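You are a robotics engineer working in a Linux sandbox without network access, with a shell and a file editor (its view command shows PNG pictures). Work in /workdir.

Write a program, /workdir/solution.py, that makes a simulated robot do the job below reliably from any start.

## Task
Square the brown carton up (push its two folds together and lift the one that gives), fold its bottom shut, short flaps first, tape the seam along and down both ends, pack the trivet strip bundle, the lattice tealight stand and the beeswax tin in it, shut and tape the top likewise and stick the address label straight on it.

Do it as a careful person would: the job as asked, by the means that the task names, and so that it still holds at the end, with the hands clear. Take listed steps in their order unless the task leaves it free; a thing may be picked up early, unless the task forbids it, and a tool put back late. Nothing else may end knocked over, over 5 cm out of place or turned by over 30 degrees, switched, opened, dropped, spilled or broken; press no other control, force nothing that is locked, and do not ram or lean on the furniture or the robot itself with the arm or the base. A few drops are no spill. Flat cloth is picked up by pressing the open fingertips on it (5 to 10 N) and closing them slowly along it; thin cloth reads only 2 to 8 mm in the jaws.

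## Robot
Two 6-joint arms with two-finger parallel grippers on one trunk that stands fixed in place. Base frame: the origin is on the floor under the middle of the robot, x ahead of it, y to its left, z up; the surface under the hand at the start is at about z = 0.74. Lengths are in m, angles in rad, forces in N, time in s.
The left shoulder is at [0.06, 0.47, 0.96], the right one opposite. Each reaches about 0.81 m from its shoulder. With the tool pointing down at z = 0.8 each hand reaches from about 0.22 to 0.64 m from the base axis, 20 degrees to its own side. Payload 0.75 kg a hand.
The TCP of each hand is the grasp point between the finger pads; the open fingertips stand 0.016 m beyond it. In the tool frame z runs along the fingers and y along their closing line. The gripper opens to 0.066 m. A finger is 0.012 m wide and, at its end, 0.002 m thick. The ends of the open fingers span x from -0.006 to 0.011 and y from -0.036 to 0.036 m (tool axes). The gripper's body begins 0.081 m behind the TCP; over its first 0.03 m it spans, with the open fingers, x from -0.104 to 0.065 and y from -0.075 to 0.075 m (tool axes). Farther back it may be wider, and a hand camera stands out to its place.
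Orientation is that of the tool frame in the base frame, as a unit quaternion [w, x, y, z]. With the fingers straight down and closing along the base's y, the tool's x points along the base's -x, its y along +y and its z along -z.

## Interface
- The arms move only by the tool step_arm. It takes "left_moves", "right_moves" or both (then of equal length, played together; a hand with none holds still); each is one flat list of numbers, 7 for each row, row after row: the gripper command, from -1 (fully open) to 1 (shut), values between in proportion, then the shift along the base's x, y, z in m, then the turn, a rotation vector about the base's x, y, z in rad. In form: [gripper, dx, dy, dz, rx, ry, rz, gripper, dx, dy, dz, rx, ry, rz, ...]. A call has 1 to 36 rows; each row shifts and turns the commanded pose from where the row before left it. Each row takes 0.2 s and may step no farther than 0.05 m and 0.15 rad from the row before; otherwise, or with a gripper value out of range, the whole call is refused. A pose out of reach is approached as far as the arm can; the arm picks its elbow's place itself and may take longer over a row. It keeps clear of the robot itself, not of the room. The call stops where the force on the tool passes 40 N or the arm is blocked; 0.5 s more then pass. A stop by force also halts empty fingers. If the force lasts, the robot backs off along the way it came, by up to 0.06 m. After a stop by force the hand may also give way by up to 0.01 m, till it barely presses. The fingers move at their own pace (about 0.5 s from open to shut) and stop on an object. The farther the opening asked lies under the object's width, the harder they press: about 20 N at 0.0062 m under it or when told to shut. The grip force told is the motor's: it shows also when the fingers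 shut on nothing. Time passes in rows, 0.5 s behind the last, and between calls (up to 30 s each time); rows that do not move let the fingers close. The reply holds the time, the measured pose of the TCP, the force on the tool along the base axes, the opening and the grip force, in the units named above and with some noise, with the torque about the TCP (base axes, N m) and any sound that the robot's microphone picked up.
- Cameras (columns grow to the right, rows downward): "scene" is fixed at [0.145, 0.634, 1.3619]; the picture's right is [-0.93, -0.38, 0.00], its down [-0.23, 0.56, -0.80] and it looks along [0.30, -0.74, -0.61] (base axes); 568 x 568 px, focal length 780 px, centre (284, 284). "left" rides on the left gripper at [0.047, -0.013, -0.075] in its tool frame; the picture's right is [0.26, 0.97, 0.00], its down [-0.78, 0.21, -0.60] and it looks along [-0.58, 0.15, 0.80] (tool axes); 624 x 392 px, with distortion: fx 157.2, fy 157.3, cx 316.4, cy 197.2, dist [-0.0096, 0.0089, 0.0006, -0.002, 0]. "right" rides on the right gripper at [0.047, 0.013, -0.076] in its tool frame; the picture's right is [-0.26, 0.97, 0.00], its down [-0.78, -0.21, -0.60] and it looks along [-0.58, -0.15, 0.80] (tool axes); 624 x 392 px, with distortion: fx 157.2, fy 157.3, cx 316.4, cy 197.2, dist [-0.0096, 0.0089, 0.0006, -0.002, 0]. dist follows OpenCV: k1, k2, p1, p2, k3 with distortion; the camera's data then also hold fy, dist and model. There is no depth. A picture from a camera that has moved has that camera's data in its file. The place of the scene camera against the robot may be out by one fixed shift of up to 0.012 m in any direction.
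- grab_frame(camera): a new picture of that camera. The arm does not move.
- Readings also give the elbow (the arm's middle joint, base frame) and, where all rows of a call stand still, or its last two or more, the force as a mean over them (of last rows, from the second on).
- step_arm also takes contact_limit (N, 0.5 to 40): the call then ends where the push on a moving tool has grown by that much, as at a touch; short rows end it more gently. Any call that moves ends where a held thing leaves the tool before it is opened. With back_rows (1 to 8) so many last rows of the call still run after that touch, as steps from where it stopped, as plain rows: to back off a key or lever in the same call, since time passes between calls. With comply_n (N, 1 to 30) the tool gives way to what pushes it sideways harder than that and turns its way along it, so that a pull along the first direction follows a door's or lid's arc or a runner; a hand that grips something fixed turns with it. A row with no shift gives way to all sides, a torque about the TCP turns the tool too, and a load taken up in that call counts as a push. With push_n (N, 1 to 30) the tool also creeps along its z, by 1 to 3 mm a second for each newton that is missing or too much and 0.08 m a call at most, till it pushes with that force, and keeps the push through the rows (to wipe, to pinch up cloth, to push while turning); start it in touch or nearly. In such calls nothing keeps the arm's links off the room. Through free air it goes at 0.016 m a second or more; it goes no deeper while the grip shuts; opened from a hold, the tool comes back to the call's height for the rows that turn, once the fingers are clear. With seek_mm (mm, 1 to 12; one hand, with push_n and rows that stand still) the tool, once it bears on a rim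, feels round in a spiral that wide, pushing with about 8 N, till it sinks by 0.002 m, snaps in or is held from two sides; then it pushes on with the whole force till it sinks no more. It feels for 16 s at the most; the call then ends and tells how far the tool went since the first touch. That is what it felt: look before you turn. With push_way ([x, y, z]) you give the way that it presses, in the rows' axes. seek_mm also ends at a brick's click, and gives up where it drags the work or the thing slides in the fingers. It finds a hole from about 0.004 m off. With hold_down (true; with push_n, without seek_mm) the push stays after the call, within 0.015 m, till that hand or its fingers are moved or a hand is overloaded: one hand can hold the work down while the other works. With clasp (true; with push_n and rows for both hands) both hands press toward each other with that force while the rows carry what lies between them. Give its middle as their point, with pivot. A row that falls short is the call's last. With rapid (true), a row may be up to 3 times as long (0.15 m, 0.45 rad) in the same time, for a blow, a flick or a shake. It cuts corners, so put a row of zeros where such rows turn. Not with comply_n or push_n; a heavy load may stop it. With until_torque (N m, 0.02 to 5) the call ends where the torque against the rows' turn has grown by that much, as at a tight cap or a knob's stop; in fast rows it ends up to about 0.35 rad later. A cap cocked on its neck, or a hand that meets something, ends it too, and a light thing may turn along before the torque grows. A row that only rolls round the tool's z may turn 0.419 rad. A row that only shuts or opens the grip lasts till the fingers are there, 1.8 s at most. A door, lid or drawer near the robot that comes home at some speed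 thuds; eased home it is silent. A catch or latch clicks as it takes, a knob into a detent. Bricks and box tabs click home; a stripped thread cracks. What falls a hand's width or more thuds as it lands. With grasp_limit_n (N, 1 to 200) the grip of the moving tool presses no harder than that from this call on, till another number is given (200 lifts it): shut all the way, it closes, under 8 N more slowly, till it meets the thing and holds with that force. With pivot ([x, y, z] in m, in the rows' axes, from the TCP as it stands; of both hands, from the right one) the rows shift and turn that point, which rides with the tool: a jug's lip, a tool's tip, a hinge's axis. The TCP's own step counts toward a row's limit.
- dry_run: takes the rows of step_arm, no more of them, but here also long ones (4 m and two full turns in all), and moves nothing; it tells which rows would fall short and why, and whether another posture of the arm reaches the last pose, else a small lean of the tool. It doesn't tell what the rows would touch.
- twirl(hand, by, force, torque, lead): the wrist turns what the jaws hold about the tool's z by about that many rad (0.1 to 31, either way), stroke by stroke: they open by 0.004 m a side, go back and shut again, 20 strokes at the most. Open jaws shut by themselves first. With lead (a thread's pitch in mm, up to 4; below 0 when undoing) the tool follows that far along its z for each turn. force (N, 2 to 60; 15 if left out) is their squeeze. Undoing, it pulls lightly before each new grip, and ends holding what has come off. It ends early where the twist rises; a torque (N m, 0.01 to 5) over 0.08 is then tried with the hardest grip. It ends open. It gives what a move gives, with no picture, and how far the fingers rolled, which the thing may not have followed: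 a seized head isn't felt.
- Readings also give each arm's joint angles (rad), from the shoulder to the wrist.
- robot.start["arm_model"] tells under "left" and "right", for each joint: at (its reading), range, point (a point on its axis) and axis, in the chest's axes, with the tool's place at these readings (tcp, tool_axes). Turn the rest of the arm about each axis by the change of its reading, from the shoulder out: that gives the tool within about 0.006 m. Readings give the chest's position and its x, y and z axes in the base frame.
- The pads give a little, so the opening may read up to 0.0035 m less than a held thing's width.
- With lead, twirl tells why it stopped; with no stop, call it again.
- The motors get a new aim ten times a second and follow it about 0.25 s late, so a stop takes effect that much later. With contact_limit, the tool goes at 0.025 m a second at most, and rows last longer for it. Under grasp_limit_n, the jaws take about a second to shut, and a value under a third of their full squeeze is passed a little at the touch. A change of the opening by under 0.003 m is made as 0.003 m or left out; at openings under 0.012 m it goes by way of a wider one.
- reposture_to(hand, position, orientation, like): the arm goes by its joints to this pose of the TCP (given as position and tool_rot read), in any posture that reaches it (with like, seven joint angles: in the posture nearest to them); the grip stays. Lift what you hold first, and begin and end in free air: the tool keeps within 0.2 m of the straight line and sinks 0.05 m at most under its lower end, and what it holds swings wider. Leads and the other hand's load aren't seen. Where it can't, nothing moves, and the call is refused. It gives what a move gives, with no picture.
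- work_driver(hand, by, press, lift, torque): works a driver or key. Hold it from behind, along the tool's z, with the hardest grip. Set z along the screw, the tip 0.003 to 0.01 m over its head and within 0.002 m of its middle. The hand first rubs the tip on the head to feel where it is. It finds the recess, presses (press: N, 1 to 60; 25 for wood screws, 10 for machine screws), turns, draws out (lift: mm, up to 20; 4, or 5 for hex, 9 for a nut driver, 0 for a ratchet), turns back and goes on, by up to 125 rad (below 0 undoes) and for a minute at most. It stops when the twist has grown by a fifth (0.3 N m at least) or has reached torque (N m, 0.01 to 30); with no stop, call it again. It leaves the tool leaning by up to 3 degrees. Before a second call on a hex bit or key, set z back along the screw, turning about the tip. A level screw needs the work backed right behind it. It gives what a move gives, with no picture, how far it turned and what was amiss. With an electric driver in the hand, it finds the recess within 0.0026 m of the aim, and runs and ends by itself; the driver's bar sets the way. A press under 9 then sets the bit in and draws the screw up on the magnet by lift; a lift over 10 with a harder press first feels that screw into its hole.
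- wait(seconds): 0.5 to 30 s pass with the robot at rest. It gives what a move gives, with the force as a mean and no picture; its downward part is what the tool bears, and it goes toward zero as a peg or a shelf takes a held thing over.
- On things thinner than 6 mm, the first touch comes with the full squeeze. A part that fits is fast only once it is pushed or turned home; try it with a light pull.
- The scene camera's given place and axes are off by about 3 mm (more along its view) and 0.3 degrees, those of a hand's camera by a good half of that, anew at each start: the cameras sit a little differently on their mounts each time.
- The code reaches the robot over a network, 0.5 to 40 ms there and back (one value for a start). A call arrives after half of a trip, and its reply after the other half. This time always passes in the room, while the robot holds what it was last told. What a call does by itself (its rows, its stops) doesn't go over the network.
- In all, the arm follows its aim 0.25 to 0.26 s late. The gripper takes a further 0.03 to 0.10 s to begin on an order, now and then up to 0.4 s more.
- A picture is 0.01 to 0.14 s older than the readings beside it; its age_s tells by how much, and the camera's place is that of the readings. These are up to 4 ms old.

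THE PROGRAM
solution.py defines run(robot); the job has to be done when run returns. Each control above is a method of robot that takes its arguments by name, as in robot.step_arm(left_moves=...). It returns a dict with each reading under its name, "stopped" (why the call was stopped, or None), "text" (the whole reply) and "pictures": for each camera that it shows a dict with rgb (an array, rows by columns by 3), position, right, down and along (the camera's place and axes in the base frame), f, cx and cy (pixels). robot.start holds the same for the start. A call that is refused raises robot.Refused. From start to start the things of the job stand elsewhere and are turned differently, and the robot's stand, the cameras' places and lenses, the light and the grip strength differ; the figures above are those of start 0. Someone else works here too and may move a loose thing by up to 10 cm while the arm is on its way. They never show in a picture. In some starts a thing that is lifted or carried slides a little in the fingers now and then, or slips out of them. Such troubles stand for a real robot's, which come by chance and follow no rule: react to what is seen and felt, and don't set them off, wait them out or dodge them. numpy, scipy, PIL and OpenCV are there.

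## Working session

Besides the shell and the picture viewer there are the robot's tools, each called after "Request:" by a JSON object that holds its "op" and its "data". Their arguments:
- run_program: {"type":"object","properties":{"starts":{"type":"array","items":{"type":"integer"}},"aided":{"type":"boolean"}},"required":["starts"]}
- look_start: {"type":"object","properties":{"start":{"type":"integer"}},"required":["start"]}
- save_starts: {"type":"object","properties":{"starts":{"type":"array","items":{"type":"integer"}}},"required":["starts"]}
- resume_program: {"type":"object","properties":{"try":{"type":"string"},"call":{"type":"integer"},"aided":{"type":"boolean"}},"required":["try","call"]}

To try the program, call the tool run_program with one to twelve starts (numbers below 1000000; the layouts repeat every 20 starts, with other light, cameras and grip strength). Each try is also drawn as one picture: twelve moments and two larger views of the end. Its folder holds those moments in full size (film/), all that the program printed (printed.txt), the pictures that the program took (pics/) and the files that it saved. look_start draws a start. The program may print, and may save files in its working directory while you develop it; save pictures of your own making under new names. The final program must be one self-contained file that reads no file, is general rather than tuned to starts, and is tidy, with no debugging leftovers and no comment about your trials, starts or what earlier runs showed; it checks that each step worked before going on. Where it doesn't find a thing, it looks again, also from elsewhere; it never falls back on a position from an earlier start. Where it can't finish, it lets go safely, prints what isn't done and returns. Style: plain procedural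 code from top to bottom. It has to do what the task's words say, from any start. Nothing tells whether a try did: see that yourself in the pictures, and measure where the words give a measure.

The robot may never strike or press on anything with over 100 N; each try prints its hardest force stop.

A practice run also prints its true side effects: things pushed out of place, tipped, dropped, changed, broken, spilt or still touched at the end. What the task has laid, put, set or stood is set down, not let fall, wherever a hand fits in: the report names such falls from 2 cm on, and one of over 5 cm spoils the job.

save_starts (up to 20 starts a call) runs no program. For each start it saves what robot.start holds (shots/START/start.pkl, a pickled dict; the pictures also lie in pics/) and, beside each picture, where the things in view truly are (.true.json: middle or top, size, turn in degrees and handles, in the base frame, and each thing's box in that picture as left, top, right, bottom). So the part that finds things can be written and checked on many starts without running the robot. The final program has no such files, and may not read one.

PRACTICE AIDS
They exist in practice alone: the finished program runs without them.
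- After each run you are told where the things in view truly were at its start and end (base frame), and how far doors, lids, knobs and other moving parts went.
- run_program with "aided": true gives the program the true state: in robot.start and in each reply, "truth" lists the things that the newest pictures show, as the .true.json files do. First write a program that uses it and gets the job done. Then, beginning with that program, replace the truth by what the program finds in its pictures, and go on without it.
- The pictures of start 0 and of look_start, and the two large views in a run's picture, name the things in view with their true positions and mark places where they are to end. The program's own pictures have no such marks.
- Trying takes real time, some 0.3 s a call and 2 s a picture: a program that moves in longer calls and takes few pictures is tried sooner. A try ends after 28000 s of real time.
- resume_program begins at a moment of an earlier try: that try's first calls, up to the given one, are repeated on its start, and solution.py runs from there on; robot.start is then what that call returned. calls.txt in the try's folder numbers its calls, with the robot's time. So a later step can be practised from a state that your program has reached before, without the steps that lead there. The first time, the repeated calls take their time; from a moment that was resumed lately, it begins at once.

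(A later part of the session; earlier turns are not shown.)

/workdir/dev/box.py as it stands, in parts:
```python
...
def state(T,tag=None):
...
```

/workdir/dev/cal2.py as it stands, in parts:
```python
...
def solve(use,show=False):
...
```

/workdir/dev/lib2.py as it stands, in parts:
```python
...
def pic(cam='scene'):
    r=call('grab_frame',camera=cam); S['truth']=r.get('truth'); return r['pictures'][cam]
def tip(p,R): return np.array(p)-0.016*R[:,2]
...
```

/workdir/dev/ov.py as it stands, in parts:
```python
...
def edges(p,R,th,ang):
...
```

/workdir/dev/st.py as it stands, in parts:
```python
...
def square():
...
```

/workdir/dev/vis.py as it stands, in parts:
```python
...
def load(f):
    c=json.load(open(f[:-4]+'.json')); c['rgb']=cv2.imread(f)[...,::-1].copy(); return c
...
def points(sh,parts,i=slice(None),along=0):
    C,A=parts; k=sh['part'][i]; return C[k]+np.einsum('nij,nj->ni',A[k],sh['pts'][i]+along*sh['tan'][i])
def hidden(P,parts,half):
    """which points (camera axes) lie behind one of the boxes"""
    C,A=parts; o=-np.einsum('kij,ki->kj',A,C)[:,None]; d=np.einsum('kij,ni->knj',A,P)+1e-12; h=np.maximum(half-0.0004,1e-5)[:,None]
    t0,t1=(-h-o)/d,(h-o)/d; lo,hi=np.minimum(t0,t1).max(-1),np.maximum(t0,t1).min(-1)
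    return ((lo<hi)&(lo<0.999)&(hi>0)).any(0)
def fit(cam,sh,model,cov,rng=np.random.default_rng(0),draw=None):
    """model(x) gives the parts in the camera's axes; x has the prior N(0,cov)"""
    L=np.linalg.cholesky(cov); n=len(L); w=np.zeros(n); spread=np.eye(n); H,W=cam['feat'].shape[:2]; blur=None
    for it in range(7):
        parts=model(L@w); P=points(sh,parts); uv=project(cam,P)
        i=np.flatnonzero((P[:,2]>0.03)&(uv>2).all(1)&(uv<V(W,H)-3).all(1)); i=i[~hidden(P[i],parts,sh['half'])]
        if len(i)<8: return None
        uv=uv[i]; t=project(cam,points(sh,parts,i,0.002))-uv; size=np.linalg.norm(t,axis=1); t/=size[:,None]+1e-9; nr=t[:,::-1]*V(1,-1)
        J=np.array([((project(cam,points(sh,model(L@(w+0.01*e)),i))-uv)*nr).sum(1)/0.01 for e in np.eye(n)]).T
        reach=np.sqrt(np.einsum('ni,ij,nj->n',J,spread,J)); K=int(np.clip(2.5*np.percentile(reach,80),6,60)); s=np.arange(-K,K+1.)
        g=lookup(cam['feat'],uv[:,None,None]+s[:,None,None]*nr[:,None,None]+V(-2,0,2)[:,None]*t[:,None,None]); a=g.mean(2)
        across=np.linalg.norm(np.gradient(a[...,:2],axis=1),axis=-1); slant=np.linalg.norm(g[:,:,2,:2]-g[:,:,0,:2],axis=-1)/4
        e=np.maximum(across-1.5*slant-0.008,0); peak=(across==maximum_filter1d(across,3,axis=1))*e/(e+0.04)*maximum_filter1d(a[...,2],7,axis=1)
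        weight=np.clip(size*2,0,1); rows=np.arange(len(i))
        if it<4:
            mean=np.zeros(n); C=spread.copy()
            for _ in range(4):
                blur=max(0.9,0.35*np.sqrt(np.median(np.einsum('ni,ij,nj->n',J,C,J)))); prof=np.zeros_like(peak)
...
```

```bash
cd /workdir; ls runs/06[23]_*/pics | head -30; cat dev/mont.py dev/crop.py dev/ov.py dev/top.py
```

```text
runs/062_start2/pics:
421_right.json
421_right.png
423_right.json
423_right.png
425_right.json
425_right.png

runs/063_start2/pics:
427_right.json
427_right.png
import sys
from PIL import Image, ImageDraw
import os
# usage: mont.py out cols scale files...
out,cols,sc=sys.argv[1],int(sys.argv[2]),float(sys.argv[3]); fs=sys.argv[4:]
ims=[Image.open(f).convert('RGB') for f in fs]
w=int(max(i.width for i in ims)*sc);h=int(max(i.height for i in ims)*sc)
W=Image.new('RGB',(w*min(cols,len(ims)),h*((len(ims)+cols-1)//cols)))
for k,(i,f) in enumerate(zip(ims,fs)):
    i=i.resize((int(i.width*sc),int(i.height*sc)),Image.LANCZOS)
    ImageDraw.Draw(i).text((3,3),os.path.basename(f)[:-4],fill=(0,255,255))
    W.paste(i,(w*(k%cols),h*(k//cols)))
W.save(out)
import sys,cv2,numpy as np
# crop.py cols scale x0 y0 x1 y1 files
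cols=int(sys.argv[1]); s=float(sys.argv[2]); x0,y0,x1,y1=map(int,sys.argv[3:7]); ims=[]
for f in sys.argv[7:]:
    im=cv2.resize(cv2.imread(f)[y0:y1,x0:x1],None,fx=s,fy=s,interpolation=cv2.INTER_CUBIC); cv2.putText(im,f.split('/')[-1][:-4],(2,12),0,0.45,(255,255,0),1); ims.append(im)
while len(ims)%cols: ims.append(ims[0]*0)
cv2.imwrite('/tmp/m.png',np.vstack([np.hstack(ims[i:i+cols]) for i in range(0,len(ims),cols)]))
import sys,glob; sys.path.insert(0,'/workdir/dev')
from box import *
from top import proj,load
def edges(p,R,th,ang):
    c=corners(th); E=[]
    for i,n in enumerate(WALLS):
        a,b=c[i],c[(i+1)%4]; d=unit(b-a); out=np.cross(Z,d); a=a+out*TH; b=b+out*TH; h=HALF[n]
        E+=[(a+h*Z,b+h*Z),(a-h*Z,b-h*Z),(a+h*Z,a-h*Z),(b+h*Z,b-h*Z)]
        for e,s in (('top',1),('bottom',-1)):
            f=np.radians(ang.get(f'{n} {e} flap',0)); dr=FLAP*(s*Z*np.cos(f)-out*np.sin(f)); A,B=a+s*h*Z,b+s*h*Z
            E+=[(A,A+dr),(B,B+dr),(A+dr,B+dr)]
    return [(R@a+p,R@b+p) for a,b in E]
def draw(im,c,E,col=(0,255,0)):
    for a,b in E:
        P=a+np.linspace(0,1,30)[:,None]*(b-a); u,v=proj(c,P)
        for x,y in zip(u,v):
            if 0<x<im.shape[1] and 0<y<im.shape[0]: cv2.circle(im,(int(x*16),int(y*16)),12,col,-1,16,4)
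def states(run):
    o={}
    with open(glob.glob(f'/workdir/runs/{run:03d}_*')[0]+'/states.pkl','rb') as f:
        while True:
            try: s=pickle.load(f)
            except EOFError: return o
            o[s['n']]=s
if __name__=='__main__':
    run=int(sys.argv[1]); st=states(run); ims=[]
    for a in sys.argv[2:]:
        f,n=a.split(':'); c=load(glob.glob(f'/workdir/runs/{run:03d}_*')[0]+f'/pics/{f}.png'); S.update(st[int(n)])
        im=c['rgb'].copy(); draw(im,c,edges(*state(S['T'])))
        for h in HANDS:
            p,R=meas(h); g=S['r'][h+'_finger_gap']/2
            draw(im,c,[(p+R@V(-.006,s*g,.016),p+R@V(.006,s*g,.016)) for s in (1,-1)],(255,0,0))
        ims.append(im)
    cv2.imwrite('/tmp/m.png',np.vstack([np.hstack(ims[i:i+2]) for i in range(0,len(ims),2)])[...,::-1])
import numpy as np, cv2, pickle, sys, json
def proj(c,P):
    d=P-np.array(c['position']); z=d@np.array(c['along']); x=d@np.array(c['right'])/z; y=d@np.array(c['down'])/z
    if 'dist' in c:
        k1,k2,p1,p2,k3=c['dist']; r2=x*x+y*y; k=1+k1*r2+k2*r2*r2+k3*r2**3
        x,y=x*k+2*p1*x*y+p2*(r2+2*x*x),y*k+p1*(r2+2*y*y)+2*p2*x*y
    u=c['cx']+c['f']*x; v=c['cy']+c.get('fy',c['f'])*y
    return np.where(z>0,u,-1),np.where(z>0,v,-1)
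def top(c,z=0.74,xr=(0.05,0.85),yr=(-0.8,0.4),res=0.0025,grid=0.1):
    xs=np.arange(xr[1],xr[0],-res); ys=np.arange(yr[1],yr[0],-res)
    P=np.stack([*np.meshgrid(xs,ys,indexing='ij'),np.full((len(xs),len(ys)),z)],-1)
    u,v=proj(c,P); im=cv2.remap(c['rgb'],u.astype('f4'),v.astype('f4'),cv2.INTER_CUBIC)
    if grid:
      for x in np.arange(np.ceil(xr[0]/grid)*grid,xr[1],grid):
        for y in np.arange(np.ceil(yr[0]/grid)*grid,yr[1],grid):
            cv2.circle(im,(int(round((yr[1]-y)/res)),int(round((xr[1]-x)/res))),1,(0,255,0) if abs(y)>1e-6 and abs(x-0.4)>1e-6 else (255,255,0),-1)
    return im
def load(f):
    c=json.load(open(f[:-4]+'.json')); c['rgb']=cv2.imread(f)[...,::-1].copy(); return c
if __name__=='__main__':
    ims=[]
    for s in range(20):
        d=pickle.load(open(f'shots/{s}/start.pkl','rb')); im=top(d['pictures']['scene']); cv2.putText(im,str(s),(5,25),0,0.9,(0,255,255),2); ims.append(im)
    W=np.vstack([np.hstack(ims[i:i+4]) for i in range(0,20,4)])
    cv2.imwrite('/tmp/a.png',W[...,::-1])
```

```bash
mkdir -p /workdir/dev/src && cd /workdir/dev/src && cat > a_geometry.py <<'E'
"""Erects a carton, tapes its bottom, packs three goods, tapes its top and labels it.

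The program first calibrates both arms and all cameras on the flat carton. From then on it
fits a model of the carton to the edges in its pictures before and after every step.
Lengths are in m, forces in N, joint angles in rad and all other angles in degrees.
"""
import itertools

import cv2
import numpy as np
from scipy.ndimage import maximum_filter1d
from scipy.spatial.transform import Rotation

X, Y, Z = np.eye(3)
NIL = np.zeros(3)
TABLE = 0.74


# ---------------------------------------------------------------- geometry

def vec(*values):
    return np.array(values, float)


def unit(v):
    return v / np.linalg.norm(v)


def level(v):
    return v * vec(1, 1, 0)


def cos(angle):
    return np.cos(np.radians(angle))


def sin(angle):
    return np.sin(np.radians(angle))


def wrap(angle, period=360):
    return (angle + period / 2) % period - period / 2


def heading(v):
    return np.degrees(np.arctan2(v[1], v[0]))


def compass(angle):
    return vec(cos(angle), sin(angle), 0)


def rotation(vector):
    return cv2.Rodrigues(np.asarray(vector, float))[0]


def about(axis, angle):
    return rotation(np.radians(angle) * axis)


def turn_between(a, b):
    """The rotation vector, in rad, that takes the axes a to the axes b."""
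    return Rotation.from_matrix(b @ a.T).as_rotvec()


def frame(z, x):
    """Axes with the given z whose x lies as near to the given x as it can."""
    z = unit(z)
    y = unit(np.cross(z, x))
    return np.column_stack([np.cross(y, z), y, z])


def blend(a, b, t):
    """The pose that lies the share t of the way from pose a to pose b."""
    return a[0] + t * (b[0] - a[0]), rotation(t * turn_between(a[1], b[1])) @ a[1]


def shares(n):
    return np.linspace(0, 1, max(int(np.ceil(n)), 1) + 1)[1:]


E
cat > b_arm.py <<'E'
# ---------------------------------------------------------------- arm model

HANDS = ("left", "right")
SIDE = {"left": 1, "right": -1}
SHOULDER = {"left": vec(0.06, 0.47, 0.96), "right": vec(0.06, -0.47, 0.96)}
JOINT_SIGN = {"left": vec(-1, 1, 1, -1, 1, -1), "right": vec(1, 1, 1, 1, 1, 1)}
LINKS = ((Z, NIL), (Y, vec(0.0595, 0, 0.3)), (Y, 0.2 * Z), (Z, 0.1 * Z), (Y, 0.1 * Z), (Z, 0.1 * Z))
LOWEST = vec(-3.0, -1.78, 0.07, -2.98, -1.78, -2.95)
HIGHEST = vec(3.0, 1.19, 3.07, 2.98, 2.15, 2.95)
STIFFNESS = vec(80, 160, 160, 50, 80, 20)
FRICTION = vec(0.006, 0.0095, 0.008, 0.004, 0.003, 0.005)
SAG = vec(0, -0.016, -0.008, 0, 0, 0)
HOME = {"left": vec(-0.7, -0.1, 1.75), "right": vec(-0.1, -0.2, 1.85)}
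OPEN = 0.066
TIP = 0.016


def chain(hand, q):
    """The tool's pose at the joint angles q, and a point and the axis of each joint."""
    p, R = SHOULDER[hand], np.eye(3)
    points, axes = [], []
    for angle, (axis, link) in zip(q, LINKS):
        points.append(p)
        axes.append(R @ axis)
        R = R @ rotation(angle * axis)
        p = p + R @ link
    return p, R, np.array(points), np.array(axes)


def forward(hand, q):
    return chain(hand, q)[:2]


def jacobian(hand, q):
    p, _, points, axes = chain(hand, q)
    return np.cross(axes, p - points).T


def postures(hand, p, R):
    """The joint angles that reach a pose, one set for each way of bending the wrist."""
    wrist = p - 0.2 * R[:, 2] - SHOULDER[hand]
    upper, offset = np.hypot(0.0595, 0.3), np.arctan2(0.0595, 0.3)
    bend = (wrist @ wrist - upper ** 2 - 0.09) / (0.6 * upper)
    if abs(bend) > 0.985:
        return []
    bend = np.arccos(bend)
    q1 = np.arctan2(wrist[1], wrist[0])
    q2 = np.arccos(unit(wrist)[2]) - np.arctan2(0.3 * np.sin(bend), upper + 0.3 * np.cos(bend))
    M = (rotation(q1 * Z) @ rotation((q2 + bend) * Y)).T @ R
    return [vec(q1, q2 - offset, bend + offset, np.arctan2(s * M[1, 2], s * M[0, 2]),
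                s * np.arccos(np.clip(M[2, 2], -1, 1)), np.arctan2(s * M[2, 1], -s * M[2, 0]))
            for s in (1, -1)]


def inverse(hand, p, R, near):
    """The joint angles for a pose that carry on from the posture near, or None."""
    found = [q for q in postures(hand, p, R) if q[4] * near[4] >= 0]
    return near + wrap(found[0] - near, 2 * np.pi) if found else None


def leeway(hand, poses, q):
    """How far the joints stay from their limits along the poses, from the posture q on."""
    least = np.inf
    for p, R, *_ in poses:
        q = inverse(hand, p, R, q)
        if q is None:
            return -np.inf
        least = min(least, *(q - LOWEST), *(HIGHEST - q), abs(q[4]) - 0.1)
    return least


def best_posture(hand, poses):
    """The posture at the first pose that serves best for all of them, with its merit."""
    rated = [(min(leeway(hand, poses, q), 0.3) + 0.02 * np.sign(q[4]), q)
             for q in postures(hand, *poses[0][:2])]
    return max(rated, key=lambda r: r[0], default=(-np.inf, None))


def tip_at(point, R):
    """The pose that puts the ends of the fingers at a point."""
    return point - TIP * R[:, 2], R


# ---------------------------------------------------------------- moving
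# An aim is (position, axes, opening, push); what is left out or None stays as it is, except
# that the push goes back to zero. Aims are true poses: the joints' zero errors, sag and
# friction are made up for, and a push is made by commanding the soft joints past the aim.

LINK = {}
ARM = {}


def call(name, **arguments):
    reply = getattr(LINK["robot"], name)(**arguments)
    if "left_position" in reply:
        LINK["reading"] = reply
    return reply


def read_pose(hand):
    w, x, y, z = LINK["reading"][hand + "_tool_rot"]
    return vec(*LINK["reading"][hand + "_position"]), Rotation.from_quat([x, y, z, w]).as_matrix()


def read_joints(hand):
    q = np.delete(LINK["reading"][hand + "_joint angles"], 2) * JOINT_SIGN[hand]
    J = jacobian(hand, q)
    error = read_pose(hand)[0] - forward(hand, q)[0]
    return q + J.T @ np.linalg.solve(J @ J.T + 1e-3 * np.eye(3), error)


def joints(hand):
    return read_joints(hand) + BELIEF["x"][ZERO[hand]]


def pose(hand):
    return forward(hand, joints(hand))


def fingertips(hand):
    p, R = pose(hand)
    return p + TIP * R[:, 2]


def opening(hand):
    return LINK["reading"][hand + "_finger_gap"]


def adopt(hand):
    """Takes the place where the hand has come to rest as its aim."""
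    p, R = pose(hand)
    ARM[hand].update(p=p, R=R, q=joints(hand), push=NIL, way=np.zeros(6), sent=read_pose(hand))


def send(commands, **options):
    """Plays lists of commanded (position, axes, opening), cut into rows that are allowed."""
    rows = {hand: [] for hand in commands}
    for step in zip(*commands.values()):
        ends = [(ARM[hand]["sent"], end) for hand, end in zip(commands, step)]
        count = max(max(np.linalg.norm(b[0] - a[0]) / 0.049,
                        np.linalg.norm(turn_between(a[1], b[1])) / 0.148) for a, b in ends)
        count = len(shares(count))
        for hand, (a, b) in zip(commands, ends):
            row = [1 - 2 * b[2] / OPEN, *(b[0] - a[0]) / count, *turn_between(a[1], b[1]) / count]
            rows[hand] += [row] * count
            ARM[hand]["sent"] = b[:2]
    for first in range(0, len(rows[hand]), 36):
        moves = {h + "_moves": np.ravel(r[first:first + 36]).tolist() for h, r in rows.items()}
        reply = call("step_arm", **moves, **options)
        if reply["stopped"] or "out of reach" in reply["text"] or "would meet" in reply["text"]:
            for hand in commands:
                adopt(hand)
            raise RuntimeError(f"a move was cut short ({reply['stopped'] or 'no room'})")
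    return reply


def command(hand):
    """The pose to command so that the hand truly gets to its aim and pushes as wanted."""
    arm = ARM[hand]
    q = arm["q"] - BELIEF["x"][ZERO[hand]] + arm["bias"] + FRICTION * arm["way"]
    return *forward(hand, q + jacobian(hand, arm["q"]).T @ arm["push"] / STIFFNESS), arm["gap"]


def follow(paths, free=True, **options):
    """Plays lists of (joint angles, opening, push). In free air the arms' sag is learnt."""
    count = max(map(len, paths.values()))
    before = {hand: joints(hand) for hand in paths}
    commands = {hand: [] for hand in paths}
    for hand, path in paths.items():
        arm = ARM[hand]
        for q, gap, push in path + path[-1:] * (count - len(path)):
            arm.update(way=np.clip(arm["way"] + (q - arm["q"]) / 0.002, -1, 1), q=q, gap=gap, push=push)
            commands[hand].append(command(hand))
        arm["p"], arm["R"] = forward(hand, q)
    reply = send(commands, **options)
    for hand in paths:
        arm, q = ARM[hand], joints(hand)
        if free and not arm["push"].any():
            moved = np.abs(q - before[hand]) > 0.004
            arm["bias"] = arm["bias"] + 0.5 * np.clip(arm["q"] - q, -0.02, 0.02) * moved
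    return reply


def complete(hand, aim):
    arm = ARM[hand]
    given = itertools.zip_longest(aim, (arm["p"], arm["R"], arm["gap"], NIL))
    return tuple(usual if value is None else value for value, usual in given)


def play(paths, **options):
    """Moves the hands through lists of aims, one row for each."""
    steps = {hand: [] for hand in paths}
    for hand, aims in paths.items():
        q = ARM[hand]["q"]
        for p, R, gap, push in (complete(hand, aim) for aim in aims):
            q = inverse(hand, p, R, q)
            if q is None or (q < LOWEST - 0.03).any() or (q > HIGHEST + 0.03).any():
                raise RuntimeError(f"the {hand} hand cannot reach {p.round(2)}")
            steps[hand].append((q, gap, push))
    return follow(steps, **options)


def go(aims, step=0.03, still=0, **options):
    """Moves the hands in straight lines, by at most step a row, then rests for some rows."""
    ends = {hand: (complete(hand, (None, None, None, ARM[hand]["push"])), complete(hand, aim))
            for hand, aim in aims.items()}
    count = max(max(np.linalg.norm(b[0] - a[0]) / step, np.linalg.norm(b[3] - a[3]) / 5,
                    np.linalg.norm(turn_between(a[1], b[1])) / 0.12) for a, b in ends.values())
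    times = [*shares(count)] + [1] * still
    return play({hand: [(*blend(a, b, t), b[2], a[3] + t * (b[3] - a[3])) for t in times]
                 for hand, (a, b) in ends.items()}, **options)


def shift(offsets, **options):
    return go({hand: (ARM[hand]["p"] + offset,) for hand, offset in offsets.items()}, **options)


def settle(*hands, within=0.001, weights=1):
    """Takes out what is left of the hands' errors in free air."""
    for _ in range(3):
        commands = {}
        for hand in hands:
            arm = ARM[hand]
            error = (arm["p"] - pose(hand)[0]) * weights
            if np.abs(error).max() > within:
                J = jacobian(hand, arm["q"])[:, :3]
                change = np.r_[J.T @ np.linalg.solve(J @ J.T + 1e-3 * np.eye(3), error), NIL]
                change *= np.abs(change) > 0.001
                way = np.where(change, np.sign(change), arm["way"])
                arm.update(bias=arm["bias"] + change - 0.15 * FRICTION * (way - arm["way"]), way=way)
                commands[hand] = [command(hand)]
        if not commands:
            return
        send(commands)


def spring(hand):
    """The stiffness of the hand at its aim, in N/m."""
    J = jacobian(hand, ARM[hand]["q"])
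    return np.linalg.inv(J / STIFFNESS @ J.T)


def track(aims, limit, **options):
    """Goes on against a load, pushing as hard as the last step showed to be needed."""
    pushing = {}
    for hand, aim in aims.items():
        push = ARM[hand]["push"] + 0.8 * spring(hand) @ (ARM[hand]["p"] - pose(hand)[0])
        pushing[hand] = (*complete(hand, aim)[:3], push * limit / max(np.linalg.norm(push), limit))
    return go(pushing, free=False, **options)


def reposture(hand, q):
    """Sends a hand in free air to a posture close by, which also renews its commanded pose."""
    arm = ARM[hand]
    arm.update(q=q, push=NIL, way=np.zeros(6))
    arm["p"], arm["R"] = forward(hand, q)
    arm["sent"] = p, R = command(hand)[:2]
    call("reposture_to", hand=hand, position=p.tolist(),
         orientation=np.roll(Rotation.from_matrix(R).as_quat(), 1).tolist(),
         like=np.insert(q * JOINT_SIGN[hand], 2, 0).tolist())


def swing(goals, gaps=None, pace=0.14):
    """Moves the arms by their joints through lists of postures."""
    paths = {}
    for hand, stops in goals.items():
        gap = (gaps or {}).get(hand, ARM[hand]["gap"])
        paths[hand] = [(a + t * (b - a), gap, NIL) for a, b in zip([ARM[hand]["q"]] + stops, stops)
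                       for t in shares(np.abs((b - a) * vec(1.5, 1.5, 1.5, 1, 1, 1)).max() / pace)]
    follow(paths)


def at_home(hand, q):
    return np.r_[HOME[hand], q[3:]]


def travel(goals, gaps=None, pace=0.14):
    """Takes the arms to new postures by way of their high places, where the wrists turn."""
    stops = {hand: [at_home(hand, ARM[hand]["q"])] for hand in goals}
    for hand, q in goals.items():
        if q[4] * ARM[hand]["q"][4] < 0:
            straight = at_home(hand, (q + ARM[hand]["q"]) / 2)
            straight[4] = -0.2 * np.sign(q[4])
            swing({hand: stops[hand] + [straight]}, pace=pace)
            reposture(hand, straight * vec(1, 1, 1, 1, -1, 1))
            stops[hand] = []
    swing({hand: stops[hand] + [at_home(hand, q), q] for hand, q in goals.items()}, gaps, pace)


def reach(plans, **options):
    """Travels to the first aim of each hand's plan, in a posture that suits the whole plan."""
    goals = {}
    for hand, aims in plans.items():
        merit, goals[hand] = best_posture(hand, aims)
        if merit < -0.05:
            raise RuntimeError(f"the {hand} hand cannot work at {aims[0][0].round(2)}")
    travel(goals, {hand: complete(hand, aims[0])[2] for hand, aims in plans.items()}, **options)


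def go_home(*hands):
    swing({hand: [at_home(hand, ARM[hand]["q"])] for hand in hands})


E
cat > c_vision.py <<'E'
# ---------------------------------------------------------------- pictures

def take(name):
    """A new picture, with what is needed to work out where its camera truly was."""
    shot = call("grab_frame", camera=name)["pictures"][name]
    light = np.log(cv2.GaussianBlur(shot["rgb"].astype("f4"), (0, 0), 0.7) + 12)
    warmth = light[..., 0] - light[..., 2]
    sample = warmth[::4, ::4]
    warmth = warmth - np.median(np.append(sample[np.abs(sample) < 0.22], 0))
    return {"name": name, "rgb": shot["rgb"], "light": light, "warmth": warmth,
            "card": np.clip((warmth - 0.15) / 0.12, 0, 1),
            "place": vec(*shot["position"]),
            "axes": np.column_stack([shot["right"], shot["down"], shot["along"]]),
            "focal": vec(shot["f"], shot.get("fy", shot["f"])), "centre": vec(shot["cx"], shot["cy"]),
            "lens": shot.get("dist", np.zeros(5)),
            "joints": {hand: read_joints(hand) for hand in HANDS},
            "gaps": {hand: opening(hand) for hand in HANDS}}


def camera_pose(picture, x=None):
    """Where the camera was, by the calibration x."""
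    x = BELIEF["x"] if x is None else x
    name, p, R = picture["name"], picture["place"], picture["axes"]
    mount = x[MOUNT[name]]
    p, R = p + R @ mount[:3], R @ rotation(mount[3:])
    if name == "scene":
        return p, R
    read_p, read_R = forward(name, picture["joints"][name])
    true_p, true_R = forward(name, picture["joints"][name] + x[ZERO[name]])
    return true_p + true_R @ read_R.T @ (p - read_p), true_R @ read_R.T @ R


def project(picture, points):
    """The pixels of points that are given in the camera's axes."""
    x, y = (np.clip(points[..., i] / np.maximum(points[..., 2], 1e-3), -3, 3) for i in (0, 1))
    k1, k2, p1, p2, k3 = picture["lens"]
    r2 = x * x + y * y
    k = 1 + r2 * (k1 + r2 * (k2 + r2 * k3))
    bent = [x * k + 2 * p1 * x * y + p2 * (r2 + 2 * x * x), y * k + p1 * (r2 + 2 * y * y) + 2 * p2 * x * y]
    return np.stack(bent, -1) * picture["focal"] + picture["centre"]


def in_frame(picture, points):
    pixels = project(picture, points)
    size = vec(*picture["card"].shape[::-1])
    return (points[..., 2] > 0.03) & (pixels > 2).all(-1) & (pixels < size - 3).all(-1)


def lookup(image, pixels):
    flat = pixels.reshape(len(pixels), -1, 2).astype("f4")
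    values = cv2.remap(image, flat, None, cv2.INTER_LINEAR, borderMode=cv2.BORDER_REPLICATE)
    return values.reshape(pixels.shape[:-1] + image.shape[2:])


# Things are modelled as boxes: (middles, axes, half sizes), one row for each box.

def as_boxes(boxes):
    return tuple(np.array(column) for column in zip(*boxes))


def seen_from(boxes, p, R):
    return (boxes[0] - p) @ R, R.T @ boxes[1], boxes[2]


def hidden(points, boxes):
    """Which of the points, in the camera's axes, lie behind one of the boxes."""
    middles, axes, halves = boxes
    origin = -np.einsum("kij,ki->kj", axes, middles)[:, None]
    rays = points @ axes + 1e-12
    halves = np.maximum(halves - 0.0004, 1e-5)[:, None]
    a, b = (-halves - origin) / rays, (halves - origin) / rays
    enter, leave = np.minimum(a, b).max(-1), np.maximum(a, b).min(-1)
    return ((enter < leave) & (enter < 0.999) & (leave > 0)).any(0)


def robot_boxes(picture):
    """The parts of the robot that may hide something in a picture."""
    boxes = []
    for hand in HANDS:
        p, R, points, _ = chain(hand, picture["joints"][hand] + BELIEF["x"][ZERO[hand]])
        half_gap = picture["gaps"][hand] / 2
        for s in (1, -1):
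            for z, length, width, thickness in FINGER:
                middle = vec(0.002, s * (half_gap + thickness - 0.001), z)
                boxes.append((p + R @ middle, R, vec(width, thickness, length)))
        if hand != picture["name"]:
            boxes.append((p + R @ vec(-0.015, 0, -0.145), R, vec(0.08, 0.07, 0.065)))
        for a, b in ((points[1], points[2]), (points[2], points[4])):
            half = vec(0.04, 0.045, np.linalg.norm(b - a) / 2 + 0.02)
            boxes.append(((a + b) / 2, frame(b - a, Z + 0.01 * X), half))
    return as_boxes(boxes)


FINGER = ((0.005, 0.012, 0.010, 0.004), (-0.02, 0.014, 0.017, 0.008), (-0.057, 0.024, 0.025, 0.014))


def edge_points(halves, spacing):
    """Points along the boxes' edges: their box, their place in it and the edge's direction."""
    rows = [(k, np.insert(vec(*signs), axis, t) * half, np.eye(3)[axis])
            for k, half in enumerate(halves) for axis in range(3)
            for signs in itertools.product((-1, 1), repeat=2)
            for count in [int(2 * half[axis] / spacing)]
            for t in (np.arange(count) + 0.5) / max(count, 1) * 2 - 1]
    return tuple(np.array(column) for column in zip(*rows))


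def placed(edges, boxes, chosen=slice(None), along=0):
    box, place, direction = (column[chosen] for column in edges)
    return boxes[0][box] + np.einsum("nij,nj->ni", boxes[1][box], place + along * direction)


def edge_profiles(picture, colour, boxes, points, across, reach):
    """For each point of a model's edges: how much like that edge the pixels across it look."""
    pixels, along = project(picture, points), across[:, ::-1] * vec(1, -1)
    steps = np.arange(-reach, reach + 1.0)
    grid = (pixels[:, None, None] + steps[:, None, None] * across[:, None, None]
            + vec(-2, 0, 2)[:, None] * along[:, None, None])
    strips = lookup(np.dstack([picture["light"][..., 1], 1.5 * picture["warmth"], colour]), grid)
    mean = strips.mean(2)
    slope = np.linalg.norm(np.gradient(mean[..., :2], axis=1), axis=-1)
    slant = np.linalg.norm(strips[:, :, 2, :2] - strips[:, :, 0, :2], axis=-1) / 4
    strength = np.maximum(slope - 1.5 * slant - 0.008, 0)
    peaks = (slope == maximum_filter1d(slope, 3, axis=1)) * strength / (strength + 0.04)
    aside = np.c_[2.5 * across / picture["focal"], np.zeros(len(points))] * points[:, 2:]
    outline = hidden(9 * (points + aside), boxes) * 1.0 - hidden(9 * (points - aside), boxes)
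    padded = np.pad(mean[..., 2], ((0, 0), (3, 3)), "edge")
    ahead, behind = padded[:, 6:], padded[:, :-6]
    inside = np.where(outline[:, None] > 0, ahead, behind)
    right_colours = np.where(outline[:, None] == 0, 0.6 * np.maximum(ahead, behind),
                             0.25 * inside + 0.75 * np.maximum(outline[:, None] * (ahead - behind), 0))
    return peaks * right_colours, slope, outline != 0


def search(profiles, weights, J, start, spread):
    """Samples ever closer round the step of the parameters that puts most points on edges."""
    reach, rows = profiles.shape[1] // 2, np.arange(len(J))
    step = np.zeros(len(start))
    for _ in range(4):
        blur = max(0.9, 0.35 * np.sqrt(np.median(np.einsum("ni,ij,nj->n", J, spread, J))))
        soft = np.max([np.roll(profiles, k, 1) * np.exp(-k * k / (2 * blur * blur))
                       for k in range(-int(2 * blur), int(2 * blur) + 1)], axis=0)
        soft[:, [0, -1]] = 0
        tries = np.vstack([step, CHANCE.multivariate_normal(step, spread, 600)])
        places = np.clip(np.rint(tries @ J.T + reach), 0, 2 * reach).astype(int)
        merit = soft[rows, places] @ weights - 0.003 * weights.sum() * ((start + tries) ** 2).sum(1)
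        best = tries[np.argsort(-merit)[:30]]
        step, spread = best.mean(0), 0.25 * spread + 0.75 * np.cov(best.T)
    return step, spread


def refine(profiles, slope, weights, J, start):
    """Least squares on the nearest edges: the step, its information and each point's support."""
    reach, rows = profiles.shape[1] // 2, np.arange(len(J))
    steps, step = np.arange(-reach, reach + 1.0), np.zeros(len(start))
    for _ in range(3):
        near = profiles * np.exp(-(steps - (J @ step)[:, None]) ** 2 / 3.4)
        k = np.clip(near.argmax(1), 1, 2 * reach - 1)
        support = near[rows, k]
        low, mid, high = (slope[rows, k + j] for j in (-1, 0, 1))
        found = steps[k] + np.clip(0.5 * (low - high) / np.minimum(low + high - 2 * mid, -1e-6), -0.5, 0.5)
        weighted = 0.25 * J.T * support * weights
        step = np.linalg.solve(weighted @ J + np.eye(len(step)), weighted @ found - start)
    return step, weighted @ J, support


def fit_edges(picture, colour, edges, model, covariance):
    """Fits model(y), boxes in the camera's axes, to a picture; y is near 0 by the covariance.

    Gives y, its information, a score and the share of the visible outline that was found.
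    """
    root = np.linalg.cholesky(covariance)
    w, spread = np.zeros(len(root)), np.eye(len(root))
    robot = seen_from(robot_boxes(picture), *camera_pose(picture))
    for turn in range(7):
        boxes = model(root @ w)
        points = placed(edges, boxes)
        chosen = np.flatnonzero(in_frame(picture, points))
        chosen = chosen[~hidden(points[chosen], boxes)]
        chosen = chosen[~hidden(points[chosen], robot)]
        if len(chosen) < 10:
            return {"y": 0 * w, "information": 0 * spread, "score": 0, "share": 0}
        pixels = project(picture, points[chosen])
        along = project(picture, placed(edges, boxes, chosen, 0.002)) - pixels
        length = np.linalg.norm(along, axis=1) + 1e-9
        across, weights = along[:, ::-1] * vec(-1, 1) / length[:, None], np.minimum(2 * length, 1)
        J = np.array([((project(picture, placed(edges, model(root @ (w + 0.01 * e)), chosen)) - pixels)
                       * across).sum(1) / 0.01 for e in np.eye(len(w))]).T
        reach = int(np.clip(2.5 * np.percentile(np.einsum("ni,ij,nj->n", J, spread, J), 80) ** 0.5, 6, 60))
        profiles, slope, outline = edge_profiles(picture, colour, boxes, points[chosen], across, reach)
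        if turn < 4:
            step, spread = search(profiles, weights, J, w, spread)
            spread = (4 if turn < 3 else 0) * spread + 1e-4 * np.eye(len(w))
        else:
            step, information, support = refine(profiles, slope, weights, J, w)
        w = w + step
    back = np.linalg.inv(root)
    return {"y": root @ w, "information": back.T @ information @ back, "score": support @ weights,
            "share": ((support > 0.1) * weights) @ outline / (weights @ outline + 3)}


CHANCE = np.random.default_rng(0)


# ---------------------------------------------------------------- the carton's model
# Its x runs along the long walls and its z toward the top flaps. The walls are numbered
# round it, 0 and 2 being the long ones; flaps 0 to 3 are their top flaps and 4 to 7 their
# bottom flaps. A flap's angle is 0 in line with its wall and 90 when shut, and the corner
# angle between walls 0 and 3 is 2 when the carton lies flat and 90 when it is square.

LENGTH, WIDTH, CARD, FLAP = 0.21, 0.14, 0.0035, 0.07
HINGE = (0.0505, 0.047) * 2
END, FLANK, LID = LENGTH / 2 + CARD, WIDTH / 2 + CARD, HINGE[0] + CARD / 2
PANELS = 0.5 * np.array([(LENGTH, 2 * HINGE[0], CARD), (WIDTH, 2 * HINGE[1], CARD)] * 2
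                        + [(LENGTH - 2 * CARD, FLAP, CARD), (WIDTH - 2 * CARD, FLAP, CARD)] * 4)
CARTON_EDGES = edge_points(PANELS, 0.008)

# One belief holds the joints' zero errors, the cameras' mounts and the carton's state.
ZERO = {"left": slice(0, 6), "right": slice(6, 12)}
MOUNT = {"left": slice(12, 18), "right": slice(18, 24), "scene": slice(24, 30)}
PLACE, TURN, CORNER, FLAPS, CARTON = slice(30, 33), slice(33, 36), 36, slice(37, 45), slice(30, 45)
RIG_SPREAD = vec(*[0.012, 0.007, 0.007, 0.03, 0.022, 0.055] * 2, *([0.0018] * 3 + [0.003] * 3) * 2,
                 *[0.008] * 3, *[0.005] * 3)
BELIEF = {}


def folds(corner):
    """The four folds between the walls, in the carton's axes."""
    short, long = WIDTH * compass(-corner), LENGTH * X
    return np.array([-long - short, long - short, long + short, short - long]) / 2


def carton(x=None):
    """The carton's middle, axes, corner angle and flap angles."""
    x = BELIEF["x"] if x is None else x
    return x[PLACE].copy(), rotation(x[TURN]) @ BELIEF["axes"], x[CORNER], x[FLAPS].copy()


def carton_boxes(p, R, corner, flaps):
    middles, axes = np.zeros((12, 3)), np.zeros((12, 3, 3))
    ends = folds(corner)
    for wall in range(4):
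        a, b = ends[wall], ends[(wall + 1) % 4]
        along = unit(b - a)
        out = vec(-along[1], along[0], 0)
        middles[wall], axes[wall] = (a + b + CARD * out) / 2, (along, Z, out)
        for flap, up in ((wall, Z), (wall + 4, -Z)):
            c, s = cos(flaps[flap]), sin(flaps[flap])
            middles[flap + 4] = middles[wall] + HINGE[wall] * up + FLAP / 2 * (c * up - s * out)
            axes[flap + 4] = along, c * up - s * out, c * out + s * up
    return middles @ R.T + p, R @ axes.transpose(0, 2, 1), PANELS


def expect(p=None, R=None, corner=None, flaps=None):
    """Sets what the carton should be like after a step; flaps maps numbers to angles."""
    x = BELIEF["x"]
    now = carton()
    BELIEF["axes"], x[TURN] = now[1] if R is None else R, 0
    x[PLACE], x[CORNER] = now[0] if p is None else p, now[2] if corner is None else corner
    for flap, angle in (flaps or {}).items():
        x[FLAPS][flap] = angle


def doubt(slide=0.004, yaw=1.5, corner=0.0, flaps=None, rise=0.0005, tilt=0.2):
    """Widens the belief by how far the carton may have got from what is expected."""
    angles = [(flaps or {}).get(flap, 0.2) for flap in range(8)]
    spread = vec(slide, slide, rise, *np.radians([tilt, tilt, yaw]), corner, *angles)
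    BELIEF["P"][CARTON, CARTON] += np.diag(spread ** 2)


def observe(picture, tries=2):
    """Improves the belief by the carton's edges in a picture; tells how well they fitted."""
    def relative(x):
        eye, axes = camera_pose(picture, x)
        p, R, corner, flaps = carton(x)
        return (p - eye) @ axes, axes.T @ R, np.r_[corner, flaps]

    def change(x):
        p, R, shape = relative(x)
        return np.r_[p - start[0], turn_between(start[1], R), shape - start[2]]

    def model(y):
        shape = start[2] + y[6:]
        return carton_boxes(start[0] + y[:3], rotation(y[3:6]) @ start[1], shape[0], shape[1:])

    x, P = BELIEF["x"], BELIEF["P"]
    start = relative(x)
    H = np.array([change(x + 1e-4 * e) / 1e-4 for e in np.eye(len(x))]).T
    C = H @ P @ H.T + np.diag(vec(*[0.0007] * 3, *[0.003] * 3, 0.1, *[0.4] * 8) ** 2)
    fit = max((fit_edges(picture, picture["card"], CARTON_EDGES, model, C) for _ in range(tries)),
              key=lambda f: f["score"])
    if fit["share"] < 0.5 or fit["score"] < 12:
        return 0
    gain = P @ H.T @ np.linalg.inv(C)
    left = np.linalg.inv(np.linalg.inv(C) + fit["information"])
    BELIEF.update(x=x + gain @ fit["y"], P=P - gain @ (C - left) @ gain.T)
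    return fit["score"]


E
cat > /workdir/dev/build <<'E'
#!/bin/bash
cat /workdir/dev/src/*.py > /workdir/dev/sol.py
E
chmod +x /workdir/dev/build; /workdir/dev/build; cd /workdir/dev; python3 -c "
from sol import *
for h in HANDS:
    print(chain(h,np.r_[HOME[h],0,1,0])[2][4], forward(h,np.r_[HOME[h],0,1.4,0]))
print(len(CARTON_EDGES[0]))"
```

```text
[0.31110705 0.25849545 1.24070507] (array([0.32509825, 0.24671083, 1.04154341]), array([[-0.76163622,  0.64421769,  0.06995602],
       [ 0.64151734,  0.76484219, -0.05892314],
       [-0.09146464,  0.        , -0.99580832]]))
[ 0.35628505 -0.49972766  1.24210453] (array([ 0.37448659, -0.50155391,  1.04294287]), array([[-0.99083343,  0.09983342,  0.0910077 ],
       [ 0.09941495,  0.99500417, -0.00913123],
       [-0.09146464,  0.        , -0.99580832]]))
1440
```

```bash
cd /workdir/dev; cat > looks.py <<'E'
import sys; sys.path.insert(0,'/workdir/dev')
from sol import *
import sol
np.set_printoptions(precision=3,suppress=True,linewidth=160)
rng=np.random.default_rng(1)
CAM={h:(vec(.047,-.0125*SIDE[h],-.0755),np.column_stack([vec(.256*SIDE[h],.9667,0),np.cross(vec(-.577,.1527*SIDE[h],.8024),vec(.256*SIDE[h],.9667,0)),vec(-.577,.1527*SIDE[h],.8024)])) for h in HANDS}
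def fakepic(h,qs,gaps=None):
    p,R=forward(h,qs[h])
    return dict(name=h,place=p+R@CAM[h][0],axes=R@CAM[h][1],focal=vec(157.2,157.3),centre=vec(316.4,197.2),lens=np.zeros(5),card=np.zeros((392,624)),joints=qs,gaps=gaps or {k:OPEN for k in HANDS})
def handpts(h,q):
    p,R,P,_=chain(h,q); return np.vstack([p+np.array([[0,.036,.016],[0,-.036,.016],[-.104,0,-.1],[.065,0,-.08],[0,.075,-.09],[0,-.075,-.09]])@R.T,P[4]-.04*Z])
def flat(c,yaw): return vec(c[0],c[1],.7459),np.column_stack([compass(yaw),-Z,np.cross(compass(yaw),-Z)])
def info(h,q,c):
    p,R=flat(c,-90); BELIEF.update(x=np.zeros(45),axes=R); BELIEF['x'][PLACE]=p; BELIEF['x'][CORNER]=2
    pic=fakepic(h,{k:q if k==h else np.r_[HOME[k],0,1.4,0] for k in HANDS})
    def rel(x): e,A=camera_pose(pic,x); p,R,_,_=carton(x); return (p-e)@A,A.T@R
    x=BELIEF['x']; s=rel(x); H=np.array([np.r_[rel(x+1e-4*e)[0]-s[0],turn_between(s[1],rel(x+1e-4*e)[1])]/1e-4 for e in np.eye(45)[:36]]).T
    m=lambda y:carton_boxes(s[0]+y[:3],rotation(y[3:])@s[1],2,np.zeros(8)); b=m(np.zeros(6)); P=placed(CARTON_EDGES,b)
    i=np.flatnonzero(in_frame(pic,P)); i=i[~hidden(P[i],b)]; i=i[~hidden(P[i],seen_from(robot_boxes(pic),*camera_pose(pic)))]
    if len(i)<30: return np.zeros((36,36)),len(i)
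    uv=project(pic,P[i]); t=project(pic,placed(CARTON_EDGES,b,i,.002))-uv; l=np.linalg.norm(t,axis=1); n=t[:,::-1]*vec(-1,1)/l[:,None]
    J=np.array([((project(pic,placed(CARTON_EDGES,m(1e-4*e),i))-uv)*n).sum(1)/1e-4 for e in np.eye(6)]).T
    I=0.06*(J.T*np.minimum(2*l,1))@J; return H.T@np.linalg.inv(np.linalg.inv(I+1e-3*np.eye(6))+np.diag([.0007]*3+[.003]*3)**2)@H,len(i)
if __name__=='__main__':
  CS=[(.38,-.12),(.3,-.22),(.38,-.36)]; cand=[]
  for h in HANDS:
    n=0
    while n<250:
        a=rng.uniform(0,70); d=about(Z,rng.uniform(0,360))@vec(sin(a),0,cos(a)); p=vec(.36,-.2+.05*SIDE[h],.745)+d*rng.uniform(.2,.42)+level(rng.normal(size=3))*.05
        R=frame(-d,rng.normal(size=3)); Q=postures(h,p,R)
        if not Q: continue
        q=Q[0].round(1); P=handpts(h,q)
        if (q<LOWEST+.2).any() or (q>HIGHEST-.2).any() or q[4]<.35 or abs(q[3])>1.6 or abs(q[5])>2.3 or P[:,2].min()<.92 or P[:,0].max()>.47 or P[:,0].min()<.2 or q[2]<.8: continue
        if h=='right' and P[:,1].max()>0 or h=='left' and P[:,1].min()<-.25: continue
        n+=1; r=[info(h,q,c) for c in CS]
        if min(k for _,k in r)>100: cand.append((h,q,[I for I,_ in r]))
  W=np.zeros((36,36))
  for h in HANDS:
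    s=SIDE[h]
    for p,z in [(vec(.32,-.17+.11*s,.82),-s*Y),(vec(.32,-.17+.05*s,.9),-s*Y-Z),(vec(.35,-.17+.25*s,.76),-Z),(vec(.35,.05,.76),-Z-.3*s*Y)]:
        J=np.zeros((3,36)); J[:,ZERO[h]]=jacobian(h,postures(h,p,frame(z,X))[0]); W+=J.T@J/8
  I0=[np.diag(np.r_[RIG_SPREAD,.1,.1,.0005,.002,.002,.3]**-2.)]*3; got=[]
  def cost(I): return np.mean([np.trace(np.linalg.solve(i,W)) for i in I])**.5*1000
  def total(g): return [I0[k]+sum(c[2][k] for c in g) for k in range(3)]
  print(len(cand),cost(I0))
  for k in range(8):
    got.append(min((c for c in cand if c[0]==HANDS[k%2]),key=lambda c:cost(total(got+[c])))); print(cost(total(got)))
  for k in list(range(8))*2: got[k]=min((c for c in cand if c[0]==HANDS[k%2]),key=lambda c:cost(total(got[:k]+got[k+1:]+[c])))
  print(cost(total(got)))
  for h,q,_ in sorted(got,key=lambda c:c[0]): print(h,q,forward(h,q)[0],forward(h,q)[1][:,2],forward(h,q)[1][:,0])
E
python3 looks.py
```

```text
496 9.821050112052555
8.572239092740713
5.949483255308958
4.792020724961171
3.0279935454754243
2.781534878767671
2.4668912914522076
2.2144742820958405
1.9632079771704511
1.8977746922183838
left [-1.1  0.7  0.8  0.   1.5  0.6] [ 0.317 -0.035  0.974] [ 0.064 -0.126 -0.99 ] [ 0.133  0.984 -0.116]
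left [-0.6  0.   1.9 -0.9  0.7  0.6] [0.385 0.126 1.038] [ 0.206 -0.752 -0.626] [-0.719  0.318 -0.618]
left [-1.   0.2  1.8 -0.7  0.6 -1.7] [0.272 0.006 0.97 ] [ 0.002 -0.677 -0.736] [-0.383 -0.681  0.625]
left [-1.2  0.2  1.8  0.7  0.4 -1. ] [ 0.3   -0.009  0.987] [ 0.492 -0.574 -0.654] [-0.51   0.419 -0.751]
right [ 0.9  0.3  1.4 -0.1  1.3  1. ] [ 0.368 -0.113  0.993] [ 0.163  0.051 -0.985] [-0.984  0.084 -0.159]
right [-0.9  0.2  2.   0.7  1.7  0.3] [ 0.316 -0.587  0.958] [ 0.158  0.828 -0.537] [-0.257  0.56   0.788]
right [ 0.  -0.3  2.4  1.   0.9 -1. ] [ 0.352 -0.338  0.977] [ 0.323  0.659 -0.679] [-0.814 -0.172 -0.554]
right [ 0.6  0.2  1.4 -0.2  1.7 -0.4] [ 0.401 -0.284  1.04 ] [-0.018 -0.251 -0.968] [-0.547 -0.808  0.22 ]
```

```bash
cd /workdir; python3 - <<'E'
import pickle,numpy as np,glob
np.set_printoptions(precision=2,suppress=True)
for s in range(20):
    d=pickle.load(open(f'shots/{s}/start.pkl','rb')); c=d['pictures']['scene']; print(s,c['position'],c['along'],round(c['f']),c['rgb'].shape[:2],np.array(d['left_position']),np.array(d['right_position']),np.array(d['chest position']).round(3))
E
ls shots
```

```text
0 [0.14 0.63 1.36] [ 0.3  -0.74 -0.61] 780 (568, 568) [0.28 0.08 1.06] [ 0.4  -0.19  0.97] [-0.    0.    0.96]
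1 [-0.12 -0.27  2.  ] [ 0.4   0.14 -0.91] 780 (568, 568) [0.34 0.1  1.  ] [ 0.36 -0.21  1.  ] [-0.    0.    0.96]
2 [0.07 0.4  1.52] [ 0.43 -0.51 -0.75] 545 (568, 568) [0.39 0.15 0.95] [ 0.32 -0.14  1.02] [-0.   -0.    0.96]
3 [-0.09  0.34  1.48] [ 0.55 -0.47 -0.69] 632 (568, 568) [0.33 0.13 1.01] [ 0.3  -0.19  1.08] [-0.   -0.    0.96]
4 [0.01 0.26 1.6 ] [ 0.39 -0.39 -0.83] 594 (568, 568) [0.35 0.03 0.97] [ 0.31 -0.36  1.07] [-0.    0.    0.96]
5 [-0.05  0.32  1.59] [ 0.43 -0.47 -0.77] 694 (568, 568) [0.32 0.16 1.07] [ 0.31 -0.17  1.05] [-0.   -0.    0.96]
6 [ 0.05 -0.76  1.32] [ 0.38  0.73 -0.56] 538 (568, 568) [0.34 0.09 1.02] [ 0.37 -0.19  0.98] [ 0.   -0.    0.96]
7 [ 0.14 -0.77  1.49] [ 0.34  0.65 -0.68] 576 (568, 568) [0.29 0.05 1.06] [ 0.38 -0.23  0.97] [0.   0.   0.96]
8 [ 0.2  -0.14  1.73] [ 0.15  0.01 -0.99] 611 (568, 568) [0.29 0.01 1.04] [ 0.41 -0.37  1.03] [0.   0.   0.96]
9 [ 0.03 -0.76  1.33] [ 0.39  0.71 -0.58] 514 (568, 568) [0.27 0.11 1.07] [ 0.37 -0.19  1.02] [ 0.   -0.    0.96]
10 [ 0.16 -0.69  1.41] [ 0.22  0.74 -0.63] 521 (568, 568) [0.37 0.2  0.98] [ 0.28 -0.06  1.07] [0.   0.   0.96]
11 [-0.26  0.5   1.77] [ 0.55 -0.49 -0.68] 780 (568, 568) [0.28 0.08 1.07] [ 0.43 -0.34  1.04] [0.   0.   0.96]
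12 [-0.12  0.48  1.44] [ 0.47 -0.56 -0.68] 780 (568, 568) [0.43 0.22 0.97] [ 0.32 -0.14  1.01] [-0.    0.    0.96]
13 [ 0.07 -0.67  1.4 ] [ 0.46  0.65 -0.6 ] 644 (568, 568) [0.33 0.14 1.  ] [ 0.33 -0.13  1.03] [-0.   -0.    0.96]
14 [ 0.27 -0.79  1.45] [ 0.15  0.73 -0.67] 604 (568, 568) [0.34 0.08 1.01] [ 0.31 -0.17  1.05] [-0.   -0.    0.96]
15 [ 0.25 -0.69  1.49] [ 0.22  0.69 -0.69] 573 (568, 568) [0.32 0.15 1.04] [ 0.34 -0.08  1.01] [-0.    0.    0.96]
16 [ 0.18 -0.9   1.39] [ 0.21  0.79 -0.58] 527 (568, 568) [0.35 0.05 1.01] [ 0.33 -0.3   1.05] [-0.    0.    0.96]
17 [ 0.08 -0.79  1.47] [ 0.41  0.64 -0.65] 664 (568, 568) [0.35 0.06 1.  ] [ 0.37 -0.35  0.98] [ 0.   -0.    0.96]
18 [-0.1   0.27  1.46] [ 0.61 -0.4  -0.69] 601 (568, 568) [0.34 0.09 1.01] [ 0.38 -0.26  1.01] [ 0.   -0.    0.96]
19 [-0.17  0.65  2.25] [ 0.35 -0.48 -0.81] 780 (568, 568) [0.34 0.08 1.02] [ 0.36 -0.21  1.06] [ 0.   -0.    0.96]
0
1
10
11
12
13
14
15
16
17
18
19
2
3
4
5
6
7
8
9
```

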